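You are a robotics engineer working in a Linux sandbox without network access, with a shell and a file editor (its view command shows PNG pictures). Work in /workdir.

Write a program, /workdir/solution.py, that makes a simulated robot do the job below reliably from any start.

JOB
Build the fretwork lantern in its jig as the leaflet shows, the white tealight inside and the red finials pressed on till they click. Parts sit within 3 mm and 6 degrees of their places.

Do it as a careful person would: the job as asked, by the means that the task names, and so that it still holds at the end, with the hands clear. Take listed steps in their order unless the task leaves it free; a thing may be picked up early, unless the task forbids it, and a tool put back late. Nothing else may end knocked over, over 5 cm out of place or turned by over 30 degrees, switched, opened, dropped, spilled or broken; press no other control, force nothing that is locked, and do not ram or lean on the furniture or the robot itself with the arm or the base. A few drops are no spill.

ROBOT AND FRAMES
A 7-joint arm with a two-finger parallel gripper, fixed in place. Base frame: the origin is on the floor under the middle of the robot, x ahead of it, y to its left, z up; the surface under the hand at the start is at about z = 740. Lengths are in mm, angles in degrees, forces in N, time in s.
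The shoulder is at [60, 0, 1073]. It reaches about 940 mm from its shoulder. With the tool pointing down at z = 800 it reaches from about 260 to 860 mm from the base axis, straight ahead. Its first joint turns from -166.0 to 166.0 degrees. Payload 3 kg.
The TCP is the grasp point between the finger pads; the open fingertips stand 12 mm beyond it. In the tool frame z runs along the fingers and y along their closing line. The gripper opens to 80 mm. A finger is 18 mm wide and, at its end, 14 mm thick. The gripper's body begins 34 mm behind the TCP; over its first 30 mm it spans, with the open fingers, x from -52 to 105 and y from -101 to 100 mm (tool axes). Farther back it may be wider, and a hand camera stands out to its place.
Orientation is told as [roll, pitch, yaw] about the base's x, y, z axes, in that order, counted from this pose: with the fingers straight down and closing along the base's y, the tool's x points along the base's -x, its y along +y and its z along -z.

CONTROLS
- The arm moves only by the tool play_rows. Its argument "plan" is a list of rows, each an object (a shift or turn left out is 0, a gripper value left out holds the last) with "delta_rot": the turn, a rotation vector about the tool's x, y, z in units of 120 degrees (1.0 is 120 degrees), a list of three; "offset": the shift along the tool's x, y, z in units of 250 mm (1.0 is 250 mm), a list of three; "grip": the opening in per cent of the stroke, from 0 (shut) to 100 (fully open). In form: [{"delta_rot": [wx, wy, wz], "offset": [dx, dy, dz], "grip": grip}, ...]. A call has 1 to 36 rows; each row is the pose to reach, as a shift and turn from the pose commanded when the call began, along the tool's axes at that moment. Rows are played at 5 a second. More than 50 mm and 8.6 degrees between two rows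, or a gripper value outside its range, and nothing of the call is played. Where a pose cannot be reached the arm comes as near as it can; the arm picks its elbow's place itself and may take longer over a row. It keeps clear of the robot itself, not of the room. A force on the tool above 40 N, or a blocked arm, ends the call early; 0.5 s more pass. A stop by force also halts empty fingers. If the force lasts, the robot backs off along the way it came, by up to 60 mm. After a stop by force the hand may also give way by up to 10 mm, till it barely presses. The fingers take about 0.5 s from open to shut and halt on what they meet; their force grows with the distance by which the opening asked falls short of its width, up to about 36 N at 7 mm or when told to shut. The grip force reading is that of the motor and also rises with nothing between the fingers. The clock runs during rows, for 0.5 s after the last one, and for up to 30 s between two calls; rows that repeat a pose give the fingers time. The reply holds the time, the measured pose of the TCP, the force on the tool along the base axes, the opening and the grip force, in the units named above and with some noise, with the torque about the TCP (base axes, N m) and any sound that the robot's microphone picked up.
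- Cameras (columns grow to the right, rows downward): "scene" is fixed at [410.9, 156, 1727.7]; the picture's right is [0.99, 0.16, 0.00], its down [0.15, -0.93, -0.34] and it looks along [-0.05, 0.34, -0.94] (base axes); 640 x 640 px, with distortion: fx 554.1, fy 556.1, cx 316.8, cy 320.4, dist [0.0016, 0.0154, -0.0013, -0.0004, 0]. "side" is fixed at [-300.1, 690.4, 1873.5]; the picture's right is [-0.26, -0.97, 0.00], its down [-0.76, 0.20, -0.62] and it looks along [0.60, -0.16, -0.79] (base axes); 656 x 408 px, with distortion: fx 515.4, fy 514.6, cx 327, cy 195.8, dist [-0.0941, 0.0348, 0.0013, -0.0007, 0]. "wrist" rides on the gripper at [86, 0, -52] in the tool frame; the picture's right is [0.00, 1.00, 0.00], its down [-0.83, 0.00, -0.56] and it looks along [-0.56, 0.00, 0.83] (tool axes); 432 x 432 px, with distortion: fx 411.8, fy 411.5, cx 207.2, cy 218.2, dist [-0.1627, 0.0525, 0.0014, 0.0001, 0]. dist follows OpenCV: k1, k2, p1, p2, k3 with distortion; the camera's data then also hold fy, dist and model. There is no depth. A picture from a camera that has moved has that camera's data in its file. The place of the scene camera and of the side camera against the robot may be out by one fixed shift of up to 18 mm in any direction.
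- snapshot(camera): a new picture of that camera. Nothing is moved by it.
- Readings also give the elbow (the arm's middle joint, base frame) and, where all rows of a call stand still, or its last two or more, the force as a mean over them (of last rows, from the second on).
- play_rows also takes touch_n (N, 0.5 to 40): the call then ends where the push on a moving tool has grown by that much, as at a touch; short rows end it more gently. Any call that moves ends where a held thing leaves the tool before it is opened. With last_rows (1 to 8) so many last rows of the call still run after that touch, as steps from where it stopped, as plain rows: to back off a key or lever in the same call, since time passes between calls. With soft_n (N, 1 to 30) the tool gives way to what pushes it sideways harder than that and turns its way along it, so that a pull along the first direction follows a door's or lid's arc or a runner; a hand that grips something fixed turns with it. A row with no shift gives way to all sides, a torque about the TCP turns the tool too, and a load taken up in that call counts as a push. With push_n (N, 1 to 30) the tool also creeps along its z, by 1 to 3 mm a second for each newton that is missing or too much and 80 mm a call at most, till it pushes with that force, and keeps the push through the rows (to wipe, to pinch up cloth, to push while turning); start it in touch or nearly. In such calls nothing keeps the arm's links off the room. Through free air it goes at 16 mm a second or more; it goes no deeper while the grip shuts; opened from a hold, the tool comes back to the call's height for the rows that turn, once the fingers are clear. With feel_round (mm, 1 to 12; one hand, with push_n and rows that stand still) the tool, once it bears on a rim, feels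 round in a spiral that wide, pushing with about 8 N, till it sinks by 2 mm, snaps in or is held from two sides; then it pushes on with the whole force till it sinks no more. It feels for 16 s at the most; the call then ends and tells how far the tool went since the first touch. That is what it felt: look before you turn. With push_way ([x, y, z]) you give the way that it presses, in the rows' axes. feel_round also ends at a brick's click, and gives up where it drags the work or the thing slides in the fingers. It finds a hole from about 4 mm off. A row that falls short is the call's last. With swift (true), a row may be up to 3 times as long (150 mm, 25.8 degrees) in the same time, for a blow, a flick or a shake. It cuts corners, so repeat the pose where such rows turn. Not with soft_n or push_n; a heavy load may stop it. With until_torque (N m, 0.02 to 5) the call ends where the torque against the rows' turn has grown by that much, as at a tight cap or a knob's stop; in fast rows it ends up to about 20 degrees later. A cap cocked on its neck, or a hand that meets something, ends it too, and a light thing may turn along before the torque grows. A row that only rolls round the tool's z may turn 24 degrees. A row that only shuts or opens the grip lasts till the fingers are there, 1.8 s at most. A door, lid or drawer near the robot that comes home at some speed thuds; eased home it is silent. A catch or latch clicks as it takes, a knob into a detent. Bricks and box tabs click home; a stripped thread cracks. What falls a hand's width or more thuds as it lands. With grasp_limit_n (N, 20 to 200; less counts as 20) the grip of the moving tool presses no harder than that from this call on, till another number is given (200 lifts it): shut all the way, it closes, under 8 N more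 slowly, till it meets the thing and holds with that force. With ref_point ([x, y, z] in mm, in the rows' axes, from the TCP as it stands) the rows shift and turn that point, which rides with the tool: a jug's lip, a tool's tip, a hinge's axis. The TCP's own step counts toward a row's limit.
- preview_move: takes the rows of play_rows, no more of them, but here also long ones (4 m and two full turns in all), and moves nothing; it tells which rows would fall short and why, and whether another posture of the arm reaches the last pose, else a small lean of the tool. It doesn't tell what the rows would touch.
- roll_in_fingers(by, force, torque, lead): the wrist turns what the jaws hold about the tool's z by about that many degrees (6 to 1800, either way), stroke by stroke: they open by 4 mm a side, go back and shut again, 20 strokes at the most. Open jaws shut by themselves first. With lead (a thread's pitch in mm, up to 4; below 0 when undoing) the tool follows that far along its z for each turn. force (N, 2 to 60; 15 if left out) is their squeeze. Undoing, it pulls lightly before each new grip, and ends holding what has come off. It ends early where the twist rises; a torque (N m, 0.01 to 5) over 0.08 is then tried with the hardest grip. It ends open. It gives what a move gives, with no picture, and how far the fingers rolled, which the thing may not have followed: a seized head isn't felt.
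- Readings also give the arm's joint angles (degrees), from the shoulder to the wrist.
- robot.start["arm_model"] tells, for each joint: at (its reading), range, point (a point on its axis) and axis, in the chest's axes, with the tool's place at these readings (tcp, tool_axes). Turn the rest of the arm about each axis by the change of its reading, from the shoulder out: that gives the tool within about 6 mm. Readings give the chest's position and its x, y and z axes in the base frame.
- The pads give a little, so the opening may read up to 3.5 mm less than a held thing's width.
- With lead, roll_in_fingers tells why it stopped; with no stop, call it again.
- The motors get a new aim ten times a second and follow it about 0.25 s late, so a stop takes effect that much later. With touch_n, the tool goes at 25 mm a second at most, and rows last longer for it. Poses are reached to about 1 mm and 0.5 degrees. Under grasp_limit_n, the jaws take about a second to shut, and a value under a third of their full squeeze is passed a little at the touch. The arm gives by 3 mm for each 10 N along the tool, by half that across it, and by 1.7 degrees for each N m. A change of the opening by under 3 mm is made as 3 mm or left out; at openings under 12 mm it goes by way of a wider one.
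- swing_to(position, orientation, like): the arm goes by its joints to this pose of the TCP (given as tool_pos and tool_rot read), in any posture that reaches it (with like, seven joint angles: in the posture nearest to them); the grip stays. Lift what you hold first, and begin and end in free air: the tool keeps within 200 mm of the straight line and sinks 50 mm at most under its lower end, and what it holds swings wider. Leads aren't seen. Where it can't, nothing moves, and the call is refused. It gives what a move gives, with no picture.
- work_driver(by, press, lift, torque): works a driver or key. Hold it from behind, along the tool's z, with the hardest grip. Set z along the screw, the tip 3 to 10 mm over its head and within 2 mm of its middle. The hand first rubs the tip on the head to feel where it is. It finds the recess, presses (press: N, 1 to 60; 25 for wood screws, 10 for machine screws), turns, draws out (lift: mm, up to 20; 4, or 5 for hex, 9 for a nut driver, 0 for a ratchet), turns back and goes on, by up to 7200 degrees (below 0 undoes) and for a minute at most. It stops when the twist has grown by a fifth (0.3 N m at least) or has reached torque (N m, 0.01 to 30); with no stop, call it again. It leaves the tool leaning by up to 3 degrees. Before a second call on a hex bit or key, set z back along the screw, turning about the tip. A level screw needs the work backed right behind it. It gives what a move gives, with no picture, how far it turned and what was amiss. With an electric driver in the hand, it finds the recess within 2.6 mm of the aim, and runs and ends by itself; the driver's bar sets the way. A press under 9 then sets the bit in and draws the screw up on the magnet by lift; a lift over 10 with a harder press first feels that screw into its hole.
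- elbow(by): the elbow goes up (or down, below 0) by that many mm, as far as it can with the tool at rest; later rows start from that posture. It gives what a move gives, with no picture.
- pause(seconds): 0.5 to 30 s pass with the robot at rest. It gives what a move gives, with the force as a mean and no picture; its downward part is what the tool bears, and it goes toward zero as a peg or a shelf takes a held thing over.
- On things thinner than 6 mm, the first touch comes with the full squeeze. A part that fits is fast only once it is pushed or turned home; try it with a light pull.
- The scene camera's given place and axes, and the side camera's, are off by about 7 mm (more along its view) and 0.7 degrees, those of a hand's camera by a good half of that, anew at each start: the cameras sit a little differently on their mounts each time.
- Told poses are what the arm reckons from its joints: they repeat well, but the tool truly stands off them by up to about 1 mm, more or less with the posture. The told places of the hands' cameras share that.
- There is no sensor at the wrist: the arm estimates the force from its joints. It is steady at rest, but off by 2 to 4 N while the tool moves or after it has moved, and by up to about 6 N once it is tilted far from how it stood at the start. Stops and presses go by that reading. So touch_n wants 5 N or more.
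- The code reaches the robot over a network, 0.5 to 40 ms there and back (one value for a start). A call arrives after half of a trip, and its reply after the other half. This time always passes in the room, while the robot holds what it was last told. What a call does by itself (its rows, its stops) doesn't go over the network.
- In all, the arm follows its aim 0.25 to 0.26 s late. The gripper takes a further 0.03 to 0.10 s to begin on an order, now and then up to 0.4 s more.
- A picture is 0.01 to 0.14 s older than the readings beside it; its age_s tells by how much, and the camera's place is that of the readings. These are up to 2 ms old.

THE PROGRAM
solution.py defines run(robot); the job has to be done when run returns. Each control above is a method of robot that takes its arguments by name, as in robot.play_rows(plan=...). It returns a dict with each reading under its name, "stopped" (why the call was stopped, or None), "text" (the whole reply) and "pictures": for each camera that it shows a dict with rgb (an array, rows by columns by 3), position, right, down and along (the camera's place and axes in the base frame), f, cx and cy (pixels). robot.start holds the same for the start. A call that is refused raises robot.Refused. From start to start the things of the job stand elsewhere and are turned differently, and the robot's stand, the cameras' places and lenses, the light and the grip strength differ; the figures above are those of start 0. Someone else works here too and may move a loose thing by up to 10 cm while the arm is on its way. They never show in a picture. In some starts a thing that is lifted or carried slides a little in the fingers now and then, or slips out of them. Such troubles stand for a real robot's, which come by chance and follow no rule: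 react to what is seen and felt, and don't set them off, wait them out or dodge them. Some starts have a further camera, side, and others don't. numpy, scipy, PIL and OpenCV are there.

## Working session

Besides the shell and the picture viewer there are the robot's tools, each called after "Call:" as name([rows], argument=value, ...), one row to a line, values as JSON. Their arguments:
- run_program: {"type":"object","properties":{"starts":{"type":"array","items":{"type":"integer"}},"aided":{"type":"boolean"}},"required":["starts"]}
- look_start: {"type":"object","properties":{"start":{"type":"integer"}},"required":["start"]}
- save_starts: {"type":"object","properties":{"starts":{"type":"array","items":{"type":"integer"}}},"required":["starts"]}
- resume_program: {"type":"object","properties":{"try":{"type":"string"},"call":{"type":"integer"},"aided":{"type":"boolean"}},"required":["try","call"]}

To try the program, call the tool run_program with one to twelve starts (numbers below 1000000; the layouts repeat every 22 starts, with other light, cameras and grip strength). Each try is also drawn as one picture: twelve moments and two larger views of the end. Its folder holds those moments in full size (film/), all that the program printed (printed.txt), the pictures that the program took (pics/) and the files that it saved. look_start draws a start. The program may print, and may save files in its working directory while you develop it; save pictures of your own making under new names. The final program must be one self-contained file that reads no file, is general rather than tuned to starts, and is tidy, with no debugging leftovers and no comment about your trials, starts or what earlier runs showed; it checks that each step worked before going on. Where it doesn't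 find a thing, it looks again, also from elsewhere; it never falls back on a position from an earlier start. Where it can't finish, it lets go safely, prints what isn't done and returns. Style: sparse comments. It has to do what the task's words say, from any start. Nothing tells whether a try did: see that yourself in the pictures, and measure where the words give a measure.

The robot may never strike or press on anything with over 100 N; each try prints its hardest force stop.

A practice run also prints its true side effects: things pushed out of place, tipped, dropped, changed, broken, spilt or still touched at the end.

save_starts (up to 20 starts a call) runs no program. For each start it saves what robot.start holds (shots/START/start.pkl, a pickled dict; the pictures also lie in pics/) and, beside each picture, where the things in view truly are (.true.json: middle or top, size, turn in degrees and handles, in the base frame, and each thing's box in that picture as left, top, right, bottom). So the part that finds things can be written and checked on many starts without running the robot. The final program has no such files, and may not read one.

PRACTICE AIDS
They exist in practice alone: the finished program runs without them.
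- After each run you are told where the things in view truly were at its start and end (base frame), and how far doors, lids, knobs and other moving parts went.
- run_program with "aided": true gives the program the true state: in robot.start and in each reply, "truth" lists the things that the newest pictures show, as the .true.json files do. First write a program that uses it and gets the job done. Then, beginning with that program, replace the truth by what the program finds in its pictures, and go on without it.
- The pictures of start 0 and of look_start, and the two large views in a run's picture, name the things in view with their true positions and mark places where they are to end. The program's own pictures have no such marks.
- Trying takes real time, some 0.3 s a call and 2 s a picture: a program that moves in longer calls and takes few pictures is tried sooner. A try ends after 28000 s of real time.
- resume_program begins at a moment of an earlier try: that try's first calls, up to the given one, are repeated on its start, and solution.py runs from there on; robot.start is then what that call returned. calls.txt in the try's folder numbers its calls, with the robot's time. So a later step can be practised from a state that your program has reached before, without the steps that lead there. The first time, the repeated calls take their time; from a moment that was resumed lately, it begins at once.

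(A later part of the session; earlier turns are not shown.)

View /workdir/w/a.png

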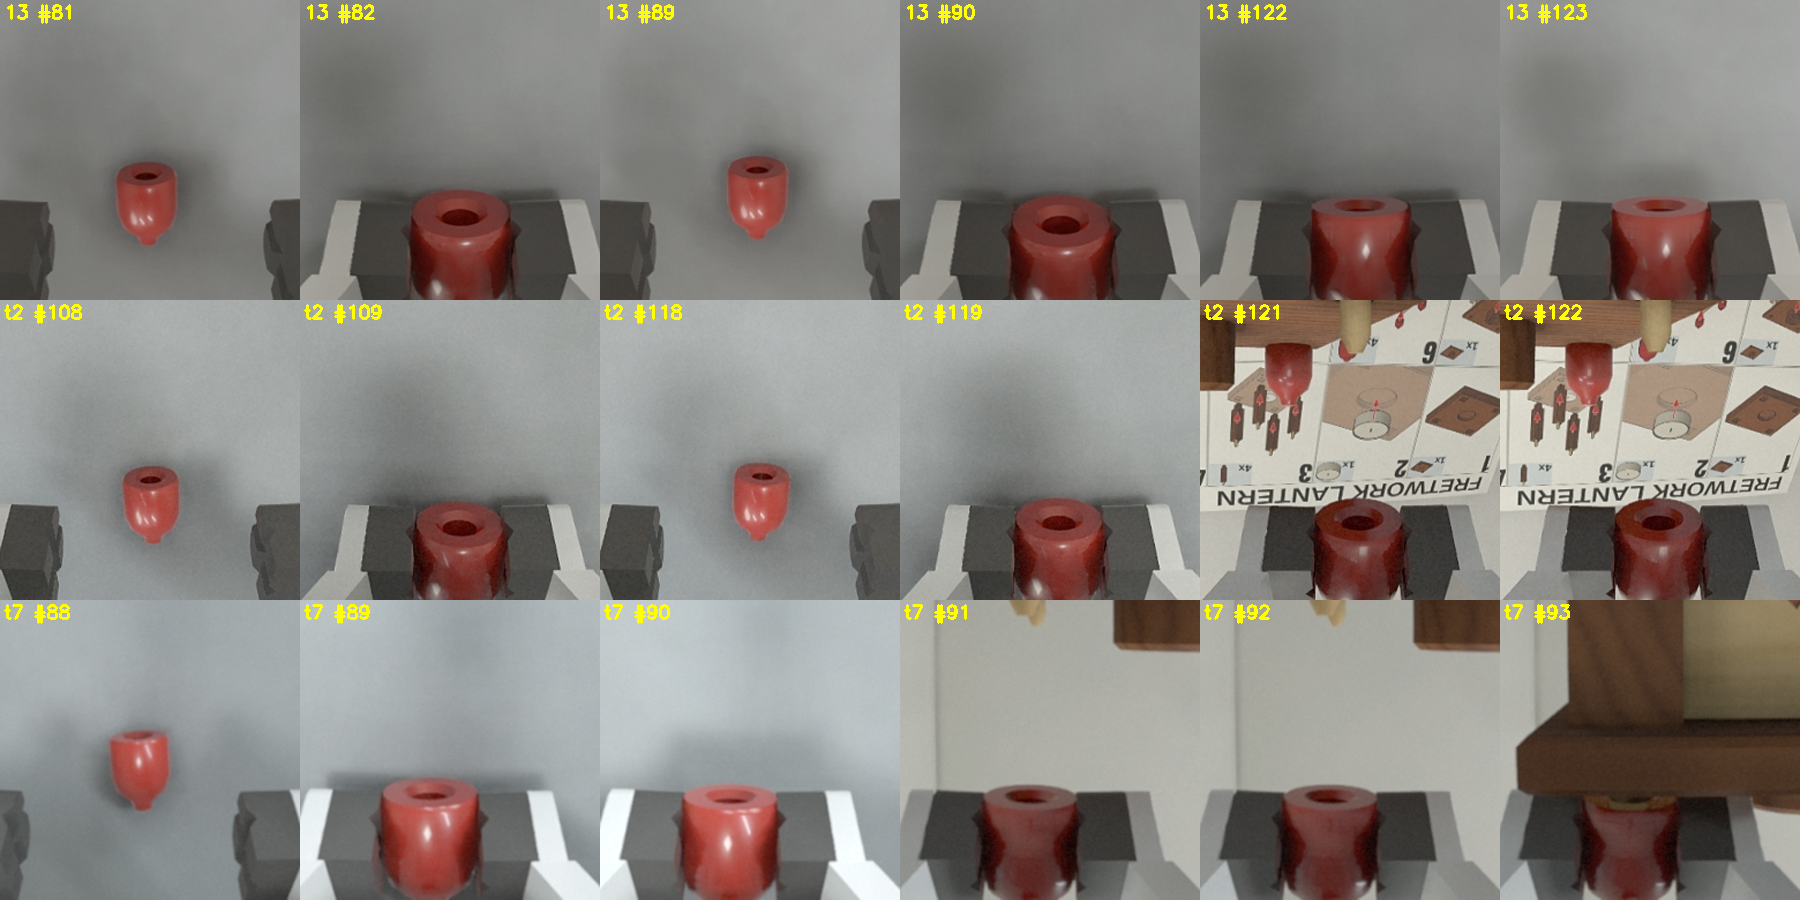

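```bash
cd /workdir && wc -l src/*.py dev/*.py && cat src/10_core.py src/20_view.py src/30_arm.py
```

```text
  137 src/10_core.py
  232 src/20_view.py
   94 src/30_arm.py
   99 src/40_kit.py
   49 src/50_room.py
   98 src/60_bench.py
  134 src/70_hand.py
  416 src/80_job.py
   68 dev/debug.py
   29 dev/e1.py
   31 dev/e2.py
   22 dev/e3.py
   38 dev/e4.py
   13 dev/e5.py
   10 dev/e6.py
   38 dev/lib0.py
 1508 total
"""Builds the fretwork lantern: tealight, posts, panels, roof, finials."""
import contextlib

import cv2
import numpy as np
from scipy import ndimage
from scipy.optimize import least_squares
from scipy.spatial.transform import Rotation

X, Y, Z = np.eye(3)
TOOL_DOWN = np.diag([-1.0, 1.0, -1.0])


class Trouble(Exception):
    """A step that could not be done."""


class Mishap(Trouble):
    """Something went wrong that a fresh look may put right."""


def vec(*v):
    return np.array(v, float)


def unit(v):
    return v / np.linalg.norm(v, axis=-1, keepdims=True)


def turn(rotvec):
    return Rotation.from_rotvec(np.asarray(rotvec, float), degrees=True).as_matrix()


def turn_of(R):
    return Rotation.from_matrix(R).as_rotvec(degrees=True)


def Rz(angle):
    return turn(Z * angle)


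def tool(yaw, pitch=0.0, roll=0.0):
    return Rotation.from_euler("xyz", [roll, pitch, yaw], degrees=True).as_matrix() @ TOOL_DOWN


def heading(v):
    return float(np.degrees(np.arctan2(v[1], v[0])))


def wrap(angle, period=360.0):
    return (angle + period / 2) % period - period / 2


class Pose:
    def __init__(self, p=(0, 0, 0), R=np.eye(3)):
        self.p, self.R = np.array(p, float), np.array(R, float)

    def __matmul__(self, other):
        return Pose(self(other.p), self.R @ other.R)

    def __call__(self, points):
        return np.asarray(points, float) @ self.R.T + self.p

    def __add__(self, shift):
        return Pose(self.p + shift, self.R)

    def inv(self):
        return Pose(-self.R.T @ self.p, self.R.T)

    def nudged(self, d):
        """Shifted by d[:3] and turned by d[3:], both in its own axes."""
        return self @ Pose(d[:3], turn(d[3:6]))

    def toward(self, other, share):
        return Pose(self.p + (other.p - self.p) * share, self.R @ turn(turn_of(self.R.T @ other.R) * share))

    def gap(self, other):
        return np.linalg.norm(other.p - self.p), np.linalg.norm(turn_of(self.R.T @ other.R))

    def at_height(self, z):
        return Pose([self.p[0], self.p[1], z], self.R)

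    def turned(self, frame, angle):
        """Turned about the frame's z axis."""
        return frame @ Pose(R=Rz(angle)) @ frame.inv() @ self

    @property
    def yaw(self):
        return heading(self.R[:, 0])


class Chain:
    """Kinematics of the arm, for many postures at once."""

    def __init__(self, start):
        model = start["arm_model"]
        chest = Pose(start["chest position"], np.array(start["chest axes"]).T)
        self.zero = np.array(model["at"])
        self.low, self.high = np.array(model["range"]).T
        self.points = chest(model["point"])
        self.axes = unit(np.array(model["axis"]) @ chest.R.T)
        self.tcp = chest @ Pose(model["tcp"], np.array(model["tool_axes"]).T)
        self.cross = np.array([np.cross(a, np.eye(3)).T for a in self.axes])

    def forward(self, q):
        angle = np.radians(np.atleast_2d(q) - self.zero)
        R, t = np.tile(np.eye(3), (len(angle), 1, 1)), np.zeros((len(angle), 3))
        axes, points = [], []
        for a, axis, point, K in zip(angle.T, self.axes, self.points, self.cross):
            axes.append(R @ axis)
            points.append(R @ point + t)
            R = R @ (np.eye(3) + np.sin(a)[:, None, None] * K + (1 - np.cos(a))[:, None, None] * (K @ K))
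            t = points[-1] - R @ point
        return R @ self.tcp.p + t, R @ self.tcp.R, np.stack(axes, 1), np.stack(points, 1)

    def inverse(self, poses, seed=None):
        """Easy postures for the poses, and by how many degrees each stays off the joint limits."""
        p, R = np.array([a.p for a in poses]), np.array([a.R for a in poses])
        if seed is None:
            q = np.tile(vec(0, 15, 0, 115, 0, 50, 0), (len(p), 1))
            wrist = p - 207 * R[:, :, 2]
            q[:, 0] = np.degrees(np.arctan2(wrist[:, 1], wrist[:, 0] - self.points[0, 0]))
            middle = (self.low[6] + self.high[6]) / 2
            q[:, 6] = middle + wrap(q[:, 0] - np.degrees(np.arctan2(-R[:, 0, 1], R[:, 1, 1])) - middle)
        else:
            q = np.broadcast_to(seed, (len(p), 7)).copy()
        for step in range(40):
            p_now, R_now, axes, points = self.forward(q)
            miss = np.c_[(p - p_now) / 300, Rotation.from_matrix(R @ R_now.transpose(0, 2, 1)).as_rotvec()]
            J = np.concatenate([np.cross(axes, p_now[:, None] - points) / 300, axes], 2).transpose(0, 2, 1)
            wish = np.clip(self.low + 25 - q, 0, None) - np.clip(q - self.high + 25, 0, None)
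            wish = np.radians(0.5 * wish - q * vec(0, 0, 0.3, 0, 0.06, 0, 0)) * (step < 32)
            gain = np.linalg.solve(J @ J.transpose(0, 2, 1) + 1e-3 * np.eye(6), miss[..., None] - J @ wish[..., None])
            dq = np.degrees(wish + (J.transpose(0, 2, 1) @ gain)[..., 0])
            q = np.clip(q + dq / np.maximum(1, np.abs(dq).max(1, keepdims=True) / 20), self.low, self.high)
        spare = np.minimum(q - self.low - vec(0, 0, 0, 24, 0, 0, 0), self.high - q).min(1)
        return q, np.where(np.abs(miss).max(1) < 2e-3, spare, -1.0)


# ---------------------------------------------------------------- pictures

class View:
    """A picture with its lens and the camera's pose."""

    def __init__(self, picture, pose=None):
        self.rgb = np.asarray(picture["rgb"])
        self.smooth = cv2.GaussianBlur(self.rgb.astype(np.float32), (0, 0), 0.6)
        axes = np.array([picture["right"], picture["down"], picture["along"]]).T
        self.pose = pose or Pose(picture["position"], Rotation.from_matrix(axes).as_matrix())
        self.focal = vec(picture["f"], picture.get("fy", picture["f"]))
        self.centre = vec(picture["cx"], picture["cy"])
        self.dist = np.array(picture.get("dist", np.zeros(5)), float)
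        self.hidden = np.zeros(self.rgb.shape[:2], np.uint8)

    def project(self, points, pose=None):
        pose = pose or self.pose
        c = (np.asarray(points, float) - pose.p) @ pose.R
        depth = np.maximum(c[..., 2], 1e-3)
        x, y = np.clip(c[..., 0] / depth, -1.2, 1.2), np.clip(c[..., 1] / depth, -1.2, 1.2)
        k1, k2, p1, p2, k3 = self.dist
        r = x * x + y * y
        g = 1 + r * (k1 + r * (k2 + r * k3))
        bent = [x * g + 2 * p1 * x * y + p2 * (r + 2 * x * x), y * g + p1 * (r + 2 * y * y) + 2 * p2 * x * y]
        return np.stack(bent, -1) * self.focal + self.centre

    def rays(self, pixels):
        flat = (np.asarray(pixels, float).reshape(-1, 1, 2) - self.centre) / self.focal
        flat = cv2.undistortPoints(flat, np.eye(3), self.dist)[:, 0]
        return np.c_[flat, np.ones(len(flat))] @ self.pose.R.T

    def on_level(self, pixels, z):
        rays = self.rays(pixels)
        return self.pose.p + rays * ((z - self.pose.p[2]) / rays[:, 2])[:, None]

    def sample(self, pixels, image=None):
        uv = np.asarray(pixels, np.float32)
        image = self.smooth if image is None else image
        flat = uv.reshape(-1, uv.shape[-2], 2)
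        out = cv2.remap(image, flat[..., 0], flat[..., 1], cv2.INTER_LINEAR, borderMode=cv2.BORDER_REPLICATE)
        return out.reshape(uv.shape[:-1] + image.shape[2:])

    def sees(self, pixels, border=3):
        size = np.array(self.rgb.shape[1::-1])
        inside = ((pixels >= border) & (pixels <= size - 1 - border)).all(-1)
        at = np.clip(np.rint(pixels), 0, size - 1).astype(int)
        return inside & (self.hidden[at[..., 1], at[..., 0]] == 0)

    def cover(self, points, mask=None, grow=2):
        """Marks the convex hull of the points in the mask, by default as hidden."""
        mask = self.hidden if mask is None else mask
        hull = cv2.convexHull(np.rint(self.project(points)).astype(np.int32))
        cv2.fillConvexPoly(mask, hull, 1)
        if grow:
            cv2.polylines(mask, [hull], True, 1, 2 * grow + 1)
        return mask


class Edges:
    """Points on a thing's outline: place, direction, way out, and the change of colour on the way out."""

    def __init__(self, at, along, out, change):
        self.at = np.array(at, float).reshape(-1, 3)
        self.along, self.out, self.change = (
            np.broadcast_to(np.asarray(a, float), self.at.shape) for a in (along, out, change))

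    def __len__(self):
        return len(self.at)

    def __add__(self, other):
        return Edges(*(np.vstack(pair) for pair in zip(self.parts(), other.parts())))

    def __radd__(self, zero):
        return self

    def __getitem__(self, pick):
        return Edges(*(a[pick] for a in self.parts()))

    def parts(self):
        return self.at, self.along, self.out, self.change

    def placed(self, pose):
        return Edges(pose(self.at), self.along @ pose.R.T, self.out @ pose.R.T, self.change)

    def facing(self, eye):
        """The sine by which each edge's outer side looks at the eye."""
        return (unit(eye - self.at) * self.out).sum(1)


def line(a, b, out, change, step=2.5):
    a, b = np.asarray(a, float), np.asarray(b, float)
    return Edges(np.linspace(a, b, max(2, int(np.linalg.norm(b - a) / step) + 1)), unit(b - a), out, change)


def circle(centre, radius, change, count=24):
    a = np.linspace(0, 2 * np.pi, count, endpoint=False)
    out = np.c_[np.cos(a), np.sin(a), 0 * a]
    return Edges(np.asarray(centre, float) + radius * out, np.cross(Z, out), out, change)


def oblong(centre, half_x, half_y, change, step=2.5, trim=1.5):
    centre = np.asarray(centre, float)
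    return sum(line(centre + s * a * u - (b - trim) * v, centre + s * a * u + (b - trim) * v, s * u, change, step)
               for a, u, b, v in ((half_x, X, half_y, Y), (half_y, Y, half_x, X)) for s in (1, -1))


def corners(low, high):
    return np.array([[x, y, z] for x in (low[0], high[0]) for y in (low[1], high[1]) for z in (low[2], high[2])], float)


def normals(view, edges):
    uv = view.project(edges.at)
    t = view.project(edges.at + 0.2 * edges.along) - uv
    n = np.c_[-t[:, 1], t[:, 0]] / (np.linalg.norm(t, axis=1, keepdims=True) + 1e-9)
    side = ((view.project(edges.at + 0.2 * edges.out) - uv) * n).sum(1)
    return uv, n * np.where(side < 0, -1, 1)[:, None]


def contrast(step, change):
    """How strongly a colour step is of the expected kind; no expectation takes any step."""
    size = np.linalg.norm(change, axis=-1)
    return np.where(size > 0, (step * change).sum(-1) / (size + 1e-9), 0.6 * np.linalg.norm(step, axis=-1))


def trace(view, edges, reach):
    """Looks across each edge for the step in colour. Gives pixels, normals, found and in view."""
    uv, n = normals(view, edges)
    s = np.arange(-reach - 1.5, reach + 1.6, 0.25)
    profile = view.sample(uv[:, None] + n[:, None] * s[:, None])
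    step, s = contrast(profile[:, 4:] - profile[:, :-4], edges.change[:, None]), s[2:-2]
    best = (step * (1 - 0.4 * (s / (reach + 1)) ** 2)).argmax(1)
    peak = step[np.arange(len(best)), best]
    weight = np.clip(step - 0.6 * peak[:, None], 0, None) * (np.abs(s - s[best][:, None]) < 1.6)
    offset = (weight * s).sum(1) / (weight.sum(1) + 1e-9)
    found = uv + n * offset[:, None]
    seen = view.sees(uv)
    return found, n, seen & view.sees(found) & (peak > 2.5) & (np.abs(offset) < reach), seen


def response(view, edges, shifts, gap=2.0):
    """For each shift of the edges, how well the picture bears them out (to 1)."""
    uv, n = view.project(edges.at + shifts[:, None]), gap * normals(view, edges)[1]
    step = contrast(view.sample(uv + n) - view.sample(uv - n), edges.change)
    return (np.clip(step / 20, -0.5, 1) * view.sees(uv)).mean(1)


def grid(frame, reach, step):
    """Shifts in the frame's plane."""
    span = step * np.arange(-np.ceil(reach / step), np.ceil(reach / step) + 1)
    return (span[:, None, None] * frame.R[:, 0] + span[:, None] * frame.R[:, 1]).reshape(-1, 3)


def fit(sights, place, spread, reaches=(5, 3, 2, 1.5), start=None):
    """Fits the pose place(x) to (view, edges) pairs; spread is how far each of x is expected to go.

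    Gives x and the share of the edges in view that agree with it.
    """
    spread = np.asarray(spread, float)
    x = np.zeros(len(spread)) if start is None else np.array(start, float)
    for reach in reaches:
        traced = [(view, edges.at, *trace(view, edges.placed(place(x)), reach)) for view, edges in sights]

        def misses(x):
            pose = place(x)
            return np.concatenate([((view.project(pose(at[ok])) - found[ok]) * n[ok]).sum(1)
                                   for view, at, found, n, ok, _ in traced])

        soft = max(0.4, reach / 5)
        x = least_squares(lambda x: np.r_[soften(misses(x), soft), x / spread], x, method="lm", max_nfev=200).x
    in_view = sum(seen.sum() for *_, seen in traced)
    return x, (np.abs(misses(x)) < 1.0).sum() / max(in_view, 8)


def soften(miss, scale):
    """Residuals whose squares add up to a Cauchy loss."""
    return np.sign(miss) * scale * np.sqrt(np.log1p((miss / scale) ** 2))


def lathe(*profile):
    """Points round the z axis for (radius, height) pairs."""
    return np.vstack([circle([0, 0, z], r, 0, 48).at for r, z in profile])


def silhouette(pieces, eye, change, step=2.0):
    """The outline of convex pieces, each given by its points, as seen from the eye."""
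    ahead = unit(np.vstack(pieces).mean(0) - eye)
    across = np.linalg.svd(ahead[None])[2][1:]

    def flat(points):
        return (500 * ((points - eye) @ across.T) / ((points - eye) @ ahead)[:, None]).astype(np.float32)

    rims = [piece[cv2.convexHull(flat(piece), returnPoints=False)[:, 0]] for piece in pieces]
    outline = []
    for rim in rims:
        sides = np.roll(rim, -1, 0) - rim
        ends = np.cumsum(np.linalg.norm(np.cross(sides, ahead), axis=1))
        marks = np.arange(step / 2, ends[-1], step)
        i = np.searchsorted(ends, marks)
        at = rim[i] + sides[i] * (1 - (ends[i] - marks) / np.diff(ends, prepend=0)[i])[:, None]
        out = unit(np.cross(sides[i], at - eye))
        out *= np.sign(((at - rim.mean(0)) * out).sum(1))[:, None]
        free = np.ones(len(at), bool)
        for other in (flat(other) for other in rims if other is not rim):
            free &= [cv2.pointPolygonTest(other, uv.tolist(), True) < -0.5 for uv in flat(at)]
        outline.append(Edges(at, np.cross(out, unit(at - eye)), out, change)[free])
    return sum(outline)


def refine(view, shape, pose, frame, spread, reaches=(5, 3, 2, 1.5)):
    """Fits a shape's pose; spread is its expected shift and turn in the frame. Gives the share that agrees, and the pose."""
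    def place(x):
        return frame.nudged(x) @ frame.inv() @ pose

    x = np.zeros(6)
    for stage in (reaches[:2], reaches[2:]):
        x, share = fit([(view, shape.edges(view, place(x)))], place, spread, stage, x)
    return share, place(x)


def locate(view, shape, guesses, frame, reach, spread):
    """Searches the frame's plane round each guess, and refines the best."""
    pixel = np.linalg.norm(frame.p - view.pose.p) / view.focal[0]
    gap = np.clip(reach / pixel / 10, 1.5, 4)
    shifts, found = grid(frame, reach, gap * pixel), []
    for guess in guesses:
        score = response(view, shape.edges(view, guess).placed(guess), shifts, gap)
        score -= 0.05 * np.linalg.norm(shifts, axis=1) / reach
        found.append((score.max(), guess, shifts[score.argmax()]))
    found.sort(key=lambda item: -item[0])
    return max((refine(view, shape, guess + shift, frame + shift, spread) for _, guess, shift in found[:3]), key=lambda item: item[0])


# ---------------------------------------------------------------- the arm

FINGER_HALF, FINGER_END, PAD_THICK = 9.0, 9.5, 9.43
TILT = np.radians(34.25)
MOUNT = Pose([86.4, 0, -52], [[0, -np.cos(TILT), -np.sin(TILT)], [1, 0, 0], [0, -np.sin(TILT), np.cos(TILT)]])


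class Arm:
    """Moves and looks in true coordinates, given the joints' zero errors and the camera's true mount."""

    def __init__(self, robot):
        self.robot, self.chain = robot, Chain(robot.start)
        self.mount, self.joint_error = MOUNT, np.zeros(7)
        self.read(robot.start)
        self.aim = self.pose

    def read(self, reply):
        self.reply, self.stopped = reply, reply.get("stopped")
        roll, pitch, yaw = reply["tool_rot"]
        self.told = Pose(reply["tool_pos"], tool(yaw, pitch, roll))
        self.q, self.width = np.array(reply["joint angles"], float), float(reply["width"])
        self.force = np.array(reply["contact_force"], float)
        self.joints = [a[0] for a in self.chain.forward(self.q)[2:]]
        self.pose = self.corrected(self.told, self.joints, self.joint_error)

    @staticmethod
    def corrected(told, joints, error):
        axes, points = joints
        return Pose(told.p + np.radians(error) @ np.cross(axes, told.p - points), turn(error @ axes) @ told.R)

    def play(self, poses, grip=None, **options):
        back = self.aim.inv()
        rows = [{"offset": (d.p / 250).tolist(), "delta_rot": (turn_of(d.R) / 120).tolist()}
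                for d in (back @ pose for pose in poses)]
        if grip is not None:
            for row in rows:
                row["grip"] = float(np.clip(grip / 0.8, 0, 100))
        self.read(self.robot.play_rows(plan=rows, **options))
        self.aim = self.pose if self.stopped else poses[-1]
        return not self.stopped

    def move(self, *path, step=40.0, rest=0, **options):
        """Straight lines through the poses, step mm a row. False if something stopped it."""
        poses, last = [], self.aim
        for goal in path:
            far, round_by = last.gap(goal)
            count = max(1, int(np.ceil(max(far / step, round_by / 8))))
            poses += [last.toward(goal, (i + 1) / count) for i in range(count)]
            last = goal
        poses += [last] * rest
        return all(self.play(poses[i:i + 36], **options) for i in range(0, len(poses), 36))

    def settle(self, goal, point=(0, 0, 0), within=0.6):
        """Takes out what the servos leave over, for a point that rides with the tool."""
        for gain in (1.0, 0.6, 0.5, 0.4):
            miss = goal(point) - self.pose(point)
            if np.linalg.norm(miss * vec(1, 1, 0.4)) < within:
                break
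            self.aim = goal + -gain * miss
            self.move(goal)
        self.aim = goal

    def swing(self, posture):
        path = [Pose(p, R) for p, R in zip(*self.chain.forward(np.linspace(self.q, posture, 12))[:2])]
        angles = Rotation.from_matrix(path[-1].R @ TOOL_DOWN).as_euler("xyz", degrees=True)
        try:
            self.read(self.robot.swing_to(position=path[-1].p.tolist(), orientation=angles.tolist(), like=posture.tolist()))
        except self.robot.Refused:
            note("REFUSED", None, self.q, posture)
            return self.move(*path, touch_n=15)
        self.aim = self.pose
        return not self.stopped

    def grip(self, opening, limit=200):
        self.play([self.aim] * 2, opening, grasp_limit_n=limit)
        return self.width

    def look(self):
        picture = self.robot.snapshot(camera="wrist")["pictures"]["wrist"]
        view = View(picture)
        view.told = Pose(self.told.p, view.pose.R @ MOUNT.R.T)
        view.joints, view.width = self.joints, self.width
        view.hand = self.corrected(view.told, self.joints, self.joint_error)
        view.pose = view.hand @ self.mount
        for side in (1, -1):
            inner = side * (self.width / 2 - 1.5)
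            view.cover(view.hand(corners([-10, inner, -12], [10, inner + side * 17, FINGER_END + 1])))
            view.cover(view.hand(corners([-11, inner + side * 8, -30], [11, inner + side * 30, -4])))
        return view

    def overview(self, camera="scene"):
        return View(self.robot.snapshot(camera=camera)["pictures"][camera])
```

```bash
cd /workdir && cat src/40_kit.py src/50_room.py src/60_bench.py
```

```text
# ---------------------------------------------------------------- the kit
# The site's frame lies on the table under the jig's middle, with y toward the racks.

TABLE, BASE_TOP, RECESS, POST_HEIGHT, PEG_TOP, ROOF_THICK, SPAN = 740.0, 22.0, 14.5, 100.0, 122.0, 10.0, 48.0
RACK_PLACES, POST_ROW, PANEL_ROW = (-84, -28, 28, 84), 170.0, 290.0
CORNERS = ((-1, -1), (1, -1), (1, 1), (-1, 1))
ANY, LIGHTER, DARKER = (0, 0, 0), (1, 1, 1), (-1, -1, -1)
OFF_WOOD, ONTO_WOOD, OFF_RED, OFF_PINE = (-1, 0, 0.8), (0.7, 0, -1), (-1, 1.3, 0), (-1, -1, 0.3)


class Box:
    def __init__(self, low, high, pose=Pose()):
        low, high = np.asarray(low, float), np.asarray(high, float)
        self.pose, self.half = pose @ Pose((low + high) / 2), (high - low) / 2

    def placed(self, pose, grow=0.0):
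        return Box(-self.half - grow, self.half + grow, pose @ self.pose)

    def corners(self, grow=0.0):
        return self.pose(corners(-self.half - grow, self.half + grow))


class Shape:
    """Convex pieces, the change of colour off their outline, marks on faces that look up, and a point to press on."""

    def __init__(self, name, pieces, change, marks=None, top=None):
        self.name, self.pieces, self.change, self.marks, self.top = name, pieces, change, marks, top
        self.boxes = [Box(piece.min(0), piece.max(0)) for piece in pieces]
        self.middle = self.boxes[0].pose.p

    def edges(self, view, pose):
        eye = pose.inv()(view.pose.p)
        edges = silhouette(self.pieces, eye, self.change, max(1.0, np.linalg.norm(eye - self.middle) / 150))
        return edges + self.marks if self.marks and eye[2] > self.marks.at[:, 2].max() else edges


def square(half, bottom, top):
    return corners([-half, -half, bottom], [half, half, top])


TEALIGHT = Shape("tealight", [lathe((19.1, 0), (19.1, 17))], (0, 0, 0), circle([0, 0, 17], 19.1, DARKER, 48))
PEG = Shape("peg", [lathe((3.6, POST_HEIGHT), (3.6, PEG_TOP - 5), (1.7, PEG_TOP))], OFF_PINE)
POST = Shape("post", [square(10, 0, POST_HEIGHT), np.vstack([square(6, -15, 0), square(4.3, -17, -15)]), *PEG.pieces], ANY, top=PEG_TOP * Z)
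PANEL = Shape("panel", [np.vstack([corners([-42.5, -2, 3], [42.5, 2, 99.5]), corners([-39.5, -2, 0], [39.5, 2, 3])])], OFF_PINE, top=99.5 * Z)
ROOF = Shape("roof", [np.vstack([square(65, 0, ROOF_THICK - 1.5), square(63.5, 0, ROOF_THICK)]), lathe((23.3, ROOF_THICK), (23.3, 28.5), (22, 30))],
             OFF_WOOD, sum(circle([i * SPAN, j * SPAN, 9.6], 4, (1, 0, 0), 16) for i, j in CORNERS), (-14, -14, 30))
FINIAL = Shape("finial", [lathe((9.7, 0), (9.8, 13), (8.3, 17.6), (3.4, 22)), lathe((3.4, 22), (2.6, 25))], OFF_RED, top=25 * Z)

JIG = [Box([-45, -84, 0], [45, 84, 12]), Box([-84, -45, 0], [84, 45, 12]), Box([-65, -65, 0], [65, 65, BASE_TOP])]
LANTERN = Box([-66, -66, 0], [66, 66, 157])
RACKS = [Box([-120, POST_ROW - 22, 0], [120, POST_ROW + 22, 22]), Box([-110, PANEL_ROW - 55, 0], [110, PANEL_ROW + 55, 24])]
SCREWS = sum(circle([i * a, j * b, 12.05], 3.56, ONTO_WOOD, 16) for i, j in CORNERS for a, b in ((74.78, 32.88), (32.88, 74.78)))
BASE_MARKS = sum(oblong([i * SPAN, j * SPAN, BASE_TOP - 1], 6.3, 6.3, (1, 0, 0)) for i, j in CORNERS)
BASE_IN_JIG = Shape("base", [box.corners() for box in JIG], OFF_WOOD, SCREWS + BASE_MARKS)
POST_PLACES = [Pose([x, POST_ROW, BASE_TOP]) for x in RACK_PLACES]
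PANEL_PLACES = [Pose([x, PANEL_ROW, 4], Rz(90)) for x in RACK_PLACES]
SITE = Shape("site", [box.corners() for box in JIG + RACKS] + [place(POST.pieces[0]) for place in POST_PLACES]
             + [place(PANEL.pieces[0]) for place in PANEL_PLACES], OFF_WOOD)
LEAN = Pose(R=turn(30 * Y))
LEAFLET = Shape("leaflet", [LEAN(corners([0, -212, 0], [1, 212, 305]))], DARKER)
LEAFLET_STAND = [Box([0, -212, 0], [4, 212, 306], LEAN), Box([0, -212, -5], [190, 212, 0]), Box([0, -130, 0], [165, 130, 306], LEAN)]
LYING = Pose([-12.5, 0, 9.8], turn(90 * Y))
ON_TABLE = (30, 30, 0.01, 0.01, 0.01, 30)


def warmth(rgb):
    return np.log((rgb[..., 0] + 4) / (rgb[..., 2] + 4))


def colours(view):
    """Masks of what is wooden, red and white, told against the grey of the table."""
    rgb, clear = view.smooth, view.hidden == 0
    grey = clear & (np.abs(warmth(rgb)) < 0.4) & (rgb.sum(2) > 0.7 * np.percentile(rgb.sum(2)[clear], 70))
    rgb = rgb * (128 / np.median(rgb[grey], axis=0))
    red = rgb @ vec(1, -2, 1) > 0.19 * rgb.sum(2) + 10
    return {"wood": (warmth(rgb) > 0.42) & ~red & clear, "red": red & clear, "white": (rgb.min(2) > 165) & clear}


def find_site(view, near, reach, yaws):
    """Matches the plan of jig and racks to the wooden parts of the picture. Gives the pose and the match (to 1)."""
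    step, size = 4.0, 95
    span = step * np.arange(-size - reach // step, size + reach // step + 1)
    uv = view.project(np.stack(np.broadcast_arrays(near[0] + span, near[1] + span[:, None], TABLE + 20), -1))
    seen = view.sees(uv).astype(np.float32)
    wood = (2 * view.sample(uv, colours(view)["wood"].astype(np.float32)) - 1) * seen
    best = (-1, None)
    for yaw in yaws:
        plan = np.zeros((2 * size + 1,) * 2, np.uint8)
        for box in JIG + RACKS:
            cv2.fillConvexPoly(plan, cv2.convexHull(np.rint((box.corners(-2) @ Rz(yaw).T)[:, :2] / step + size).astype(np.int32)), 1)
        plan = 2 * plan.astype(np.float32) - cv2.dilate(plan, cv2.getStructuringElement(cv2.MORPH_ELLIPSE, (15, 15)))
        score = cv2.matchTemplate(wood, plan, cv2.TM_CCORR)
        _, top, _, (i, j) = cv2.minMaxLoc(score)
        if top > best[0]:
            in_view = (np.abs(plan) * seen[j:j + len(plan), i:i + len(plan)]).sum()
            best = top, Pose([near[0] + span[i + size], near[1] + span[j + size], TABLE], Rz(yaw)), top / in_view
    return best[1:]


# ---------------------------------------------------------------- keeping clear

BODY = [Box([-32, -103, -105], [32, 103, -60]), Box([-26, -102, -60], [26, 102, -34]), Box([-54, -45, -95], [-26, 45, -41]),
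        Box([26, -18, -95], [110, 18, -40]), Box([-52, -98, -155], [52, 112, -105]), Box([-52, -52, -295], [52, 52, -155])]
FINGER = [Box([-half, 0, back], [half, thick, front])
          for half, thick, back, front in ((9, 14, -6, 12), (10, 17.5, -10, -6), (10, 21, -15, -10), (11, 26.5, -34, -15))]
FOREARM = [Box([-400, -62, -62], [-58, 135, 62])] + [Box([-58, -62, -28], [58, 135, 28], Pose(R=turn(angle * Y))) for angle in (0, 60, 120)]
FAR_ENOUGH = 40.0


def stacked(boxes):
    return np.array([b.pose.p for b in boxes]), np.array([b.pose.R for b in boxes]), np.array([b.half for b in boxes])


def carried(boxes, p, R):
    """The boxes at each of the poses: middles, axes and half sizes, by pose and box."""
    middle, axes, half = stacked(boxes)
    return p[:, None] + middle @ R.transpose(0, 2, 1), R[:, None] @ axes, np.tile(half, (len(p), 1, 1))


def fingers(p, R, width):
    sides = (carried(FINGER, p + side[:, :, 1] * np.reshape(width, (-1, 1)) / 2, side) for side in (R, R @ Rz(180)))
    return [np.concatenate(pair, 1) for pair in zip(*sides)]


def links(chain, q):
    _, _, axes, points = chain.forward(q)
    return carried(FOREARM, points[:, 5], np.stack([axes[:, 4], axes[:, 5], np.cross(axes[:, 4], axes[:, 5])], -1))


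def clearance(moving, fixed):
    """By pose, the least gap between the moving boxes and the fixed ones; negative where they overlap."""
    (p, R, half), (fixed_p, fixed_R, fixed_half) = moving, stacked(fixed)
    extent, fixed_extent = (np.abs(R) * half[..., None, :]).sum(-1), (np.abs(fixed_R) * fixed_half[:, None]).sum(-1)
    rough = (np.abs(p[:, :, None] - fixed_p) - extent[:, :, None] - fixed_extent).max(-1)
    n, k, m = np.nonzero(rough < FAR_ENOUGH)
    a, b = R[n, k].transpose(0, 2, 1), fixed_R[m].transpose(0, 2, 1)
    ways = np.concatenate([a, b, unit(np.cross(a[:, :, None], b[:, None]).reshape(-1, 9, 3) + 1e-7)], 1)
    gaps = (np.abs(ways @ (p[n, k] - fixed_p[m])[..., None]) - np.abs(ways @ R[n, k]) @ half[n, k, :, None]
            - np.abs(ways @ fixed_R[m]) @ fixed_half[m, :, None])
    least = np.full(len(p), FAR_ENOUGH)
    np.minimum.at(least, n, gaps.max((1, 2), initial=-1e3))
    return least


def as_arrays(poses):
    return np.array([a.p for a in poses]), np.array([a.R for a in poses])


# ---------------------------------------------------------------- the things on the table

class Part:
    """A part's pose, how far it may be from there, and whether it is built in."""

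    def __init__(self, shape, pose, slack):
        self.shape, self.pose, self.slack, self.built = shape, pose, slack, False

    @property
    def middle(self):
        return self.pose(self.shape.middle)

    def boxes(self):
        return [box.placed(self.pose, self.slack) for box in self.shape.boxes]


def resting(shape, spot, spread=0):
    """Poses in which the shape may rest at a spot of the table."""
    if shape is FINIAL:
        return [spot @ Pose(R=Rz(yaw)) @ LYING for yaw in range(0, 360, 15)] + [spot]
    return [spot @ Pose(R=Rz(yaw)) for yaw in (range(-spread, spread + 1, 2) if shape is ROOF else [0])]


def patches(view, mask, level):
    """Oblongs round the mask's patches, taken to lie at that level: middle and turn, and the two sides."""
    for contour in cv2.findContours(mask.astype(np.uint8), cv2.RETR_EXTERNAL, cv2.CHAIN_APPROX_NONE)[0]:
        middle, sides, yaw = cv2.minAreaRect(view.on_level(contour[:, 0], level)[:, :2].astype(np.float32))
        yield Pose([*middle, level], Rz(yaw)), np.array(sides)


class Bench:
    """Where the jig, the parts and the things to keep clear of are."""

    def __init__(self, site, eye, leaflet):
        self.site, self.base, self.eye, self.leaflet = site, site, eye, leaflet
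        self.parts, self.others = [], []

    @classmethod
    def seen_in(cls, view):
        """From a picture of the scene camera; None if it does not show the jig, the racks and the leaflet."""
        site, match = find_site(view, view.on_level(view.centre, TABLE)[0], 300, range(0, 360, 4))
        share, site = refine(view, SITE, site, site, (15, 15, 15, 0.7, 0.7, 3), (8, 5, 3, 2, 1.5))
        eye, site = site.inv() @ view.pose, Pose(site.p, Rz(site.yaw)).at_height(TABLE)
        view.pose = site @ eye
        middle = site @ Pose([200, 0, 0])
        agreed, leaflet = locate(view, LEAFLET, [middle.turned(middle, yaw) for yaw in range(-12, 13, 2)], middle, 200, ON_TABLE)
        note("bench", None, match, share, agreed)
        return cls(site, eye, site.inv() @ leaflet) if match > 0.6 and min(share, agreed) > 0.4 else None

    @property
    def table(self):
        return self.site.p[2]

    def stock(self):
        self.parts = [Part(shape, self.site @ place, 1.0)
                      for shape, places in ((POST, POST_PLACES), (PANEL, PANEL_PLACES)) for place in places]

    def waiting(self, shape):
        return [part for part in self.parts if part.shape is shape and not part.built]

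    def count(self, shape):
        return sum(part.shape is shape and part.built for part in self.parts)

    def fixtures(self):
        return [box.placed(self.site) for box in JIG + RACKS] + [box.placed(self.site @ self.leaflet, 4) for box in LEAFLET_STAND]

    def obstacles(self, without=None):
        return self.fixtures() + self.others + [box for part in self.parts if part is not without for box in part.boxes()]

    def survey(self, view):
        """Finds the loose parts afresh, and the other things that lie about, in a picture from the scene camera."""
        view.pose = self.site @ self.eye
        known = [part for part in self.parts if part.shape in (TEALIGHT, ROOF, FINIAL) and not part.built]
        self.parts = [part for part in self.parts if part not in known]
        masks = self.search(view, known)
        rest = cv2.morphologyEx(((masks["wood"] | masks["red"]) & (view.hidden == 0)).astype(np.uint8), cv2.MORPH_OPEN, np.ones((5, 5)))
        self.others = [Box([*-sides / 2 - 2, -20], [*sides / 2 + 2, 5], spot) for spot, sides in patches(view, rest, self.table + 20)]

    def search(self, view, known=()):
        """Adds the loose parts that the picture shows, and hides in it all that is accounted for."""
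        view.cover((self.site @ self.leaflet)(LEAFLET.boxes[0].corners(6)))
        for box in [box.placed(self.site) for box in JIG + RACKS] + [box for part in self.parts for box in part.boxes()]:
            view.cover(box.corners(), grow=1)
        masks = colours(view)
        for shape, colour, height, least, most, count in (
                (TEALIGHT, "white", 17, 20, 50, 1), (ROOF, "wood", 10, 105, 155, 1), (FINIAL, "red", 10, 6, 34, 4)):
            spots = [spot.at_height(self.table) for spot, sides in patches(view, masks[colour], self.table + height)
                     if least < sides.min() and sides.max() < most and spot.gap(self.site)[0] < 600]
            for spot in sorted(spots, key=lambda spot: spot.gap(self.site)[0]):
                share, pose = locate(view, shape, resting(shape, spot, 4), spot, 5, ON_TABLE)
                part = Part(shape, pose, 3.0)
                if share > 0.5 and sum(other.shape is shape for other in self.parts) < count:
                    same = [old for old in known if old.shape is shape and np.linalg.norm(old.middle - part.middle) < 6]
                    self.parts.append(same[0] if same else part)
                    view.cover(pose(np.vstack(shape.pieces)), grow=3)
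        return masks
```

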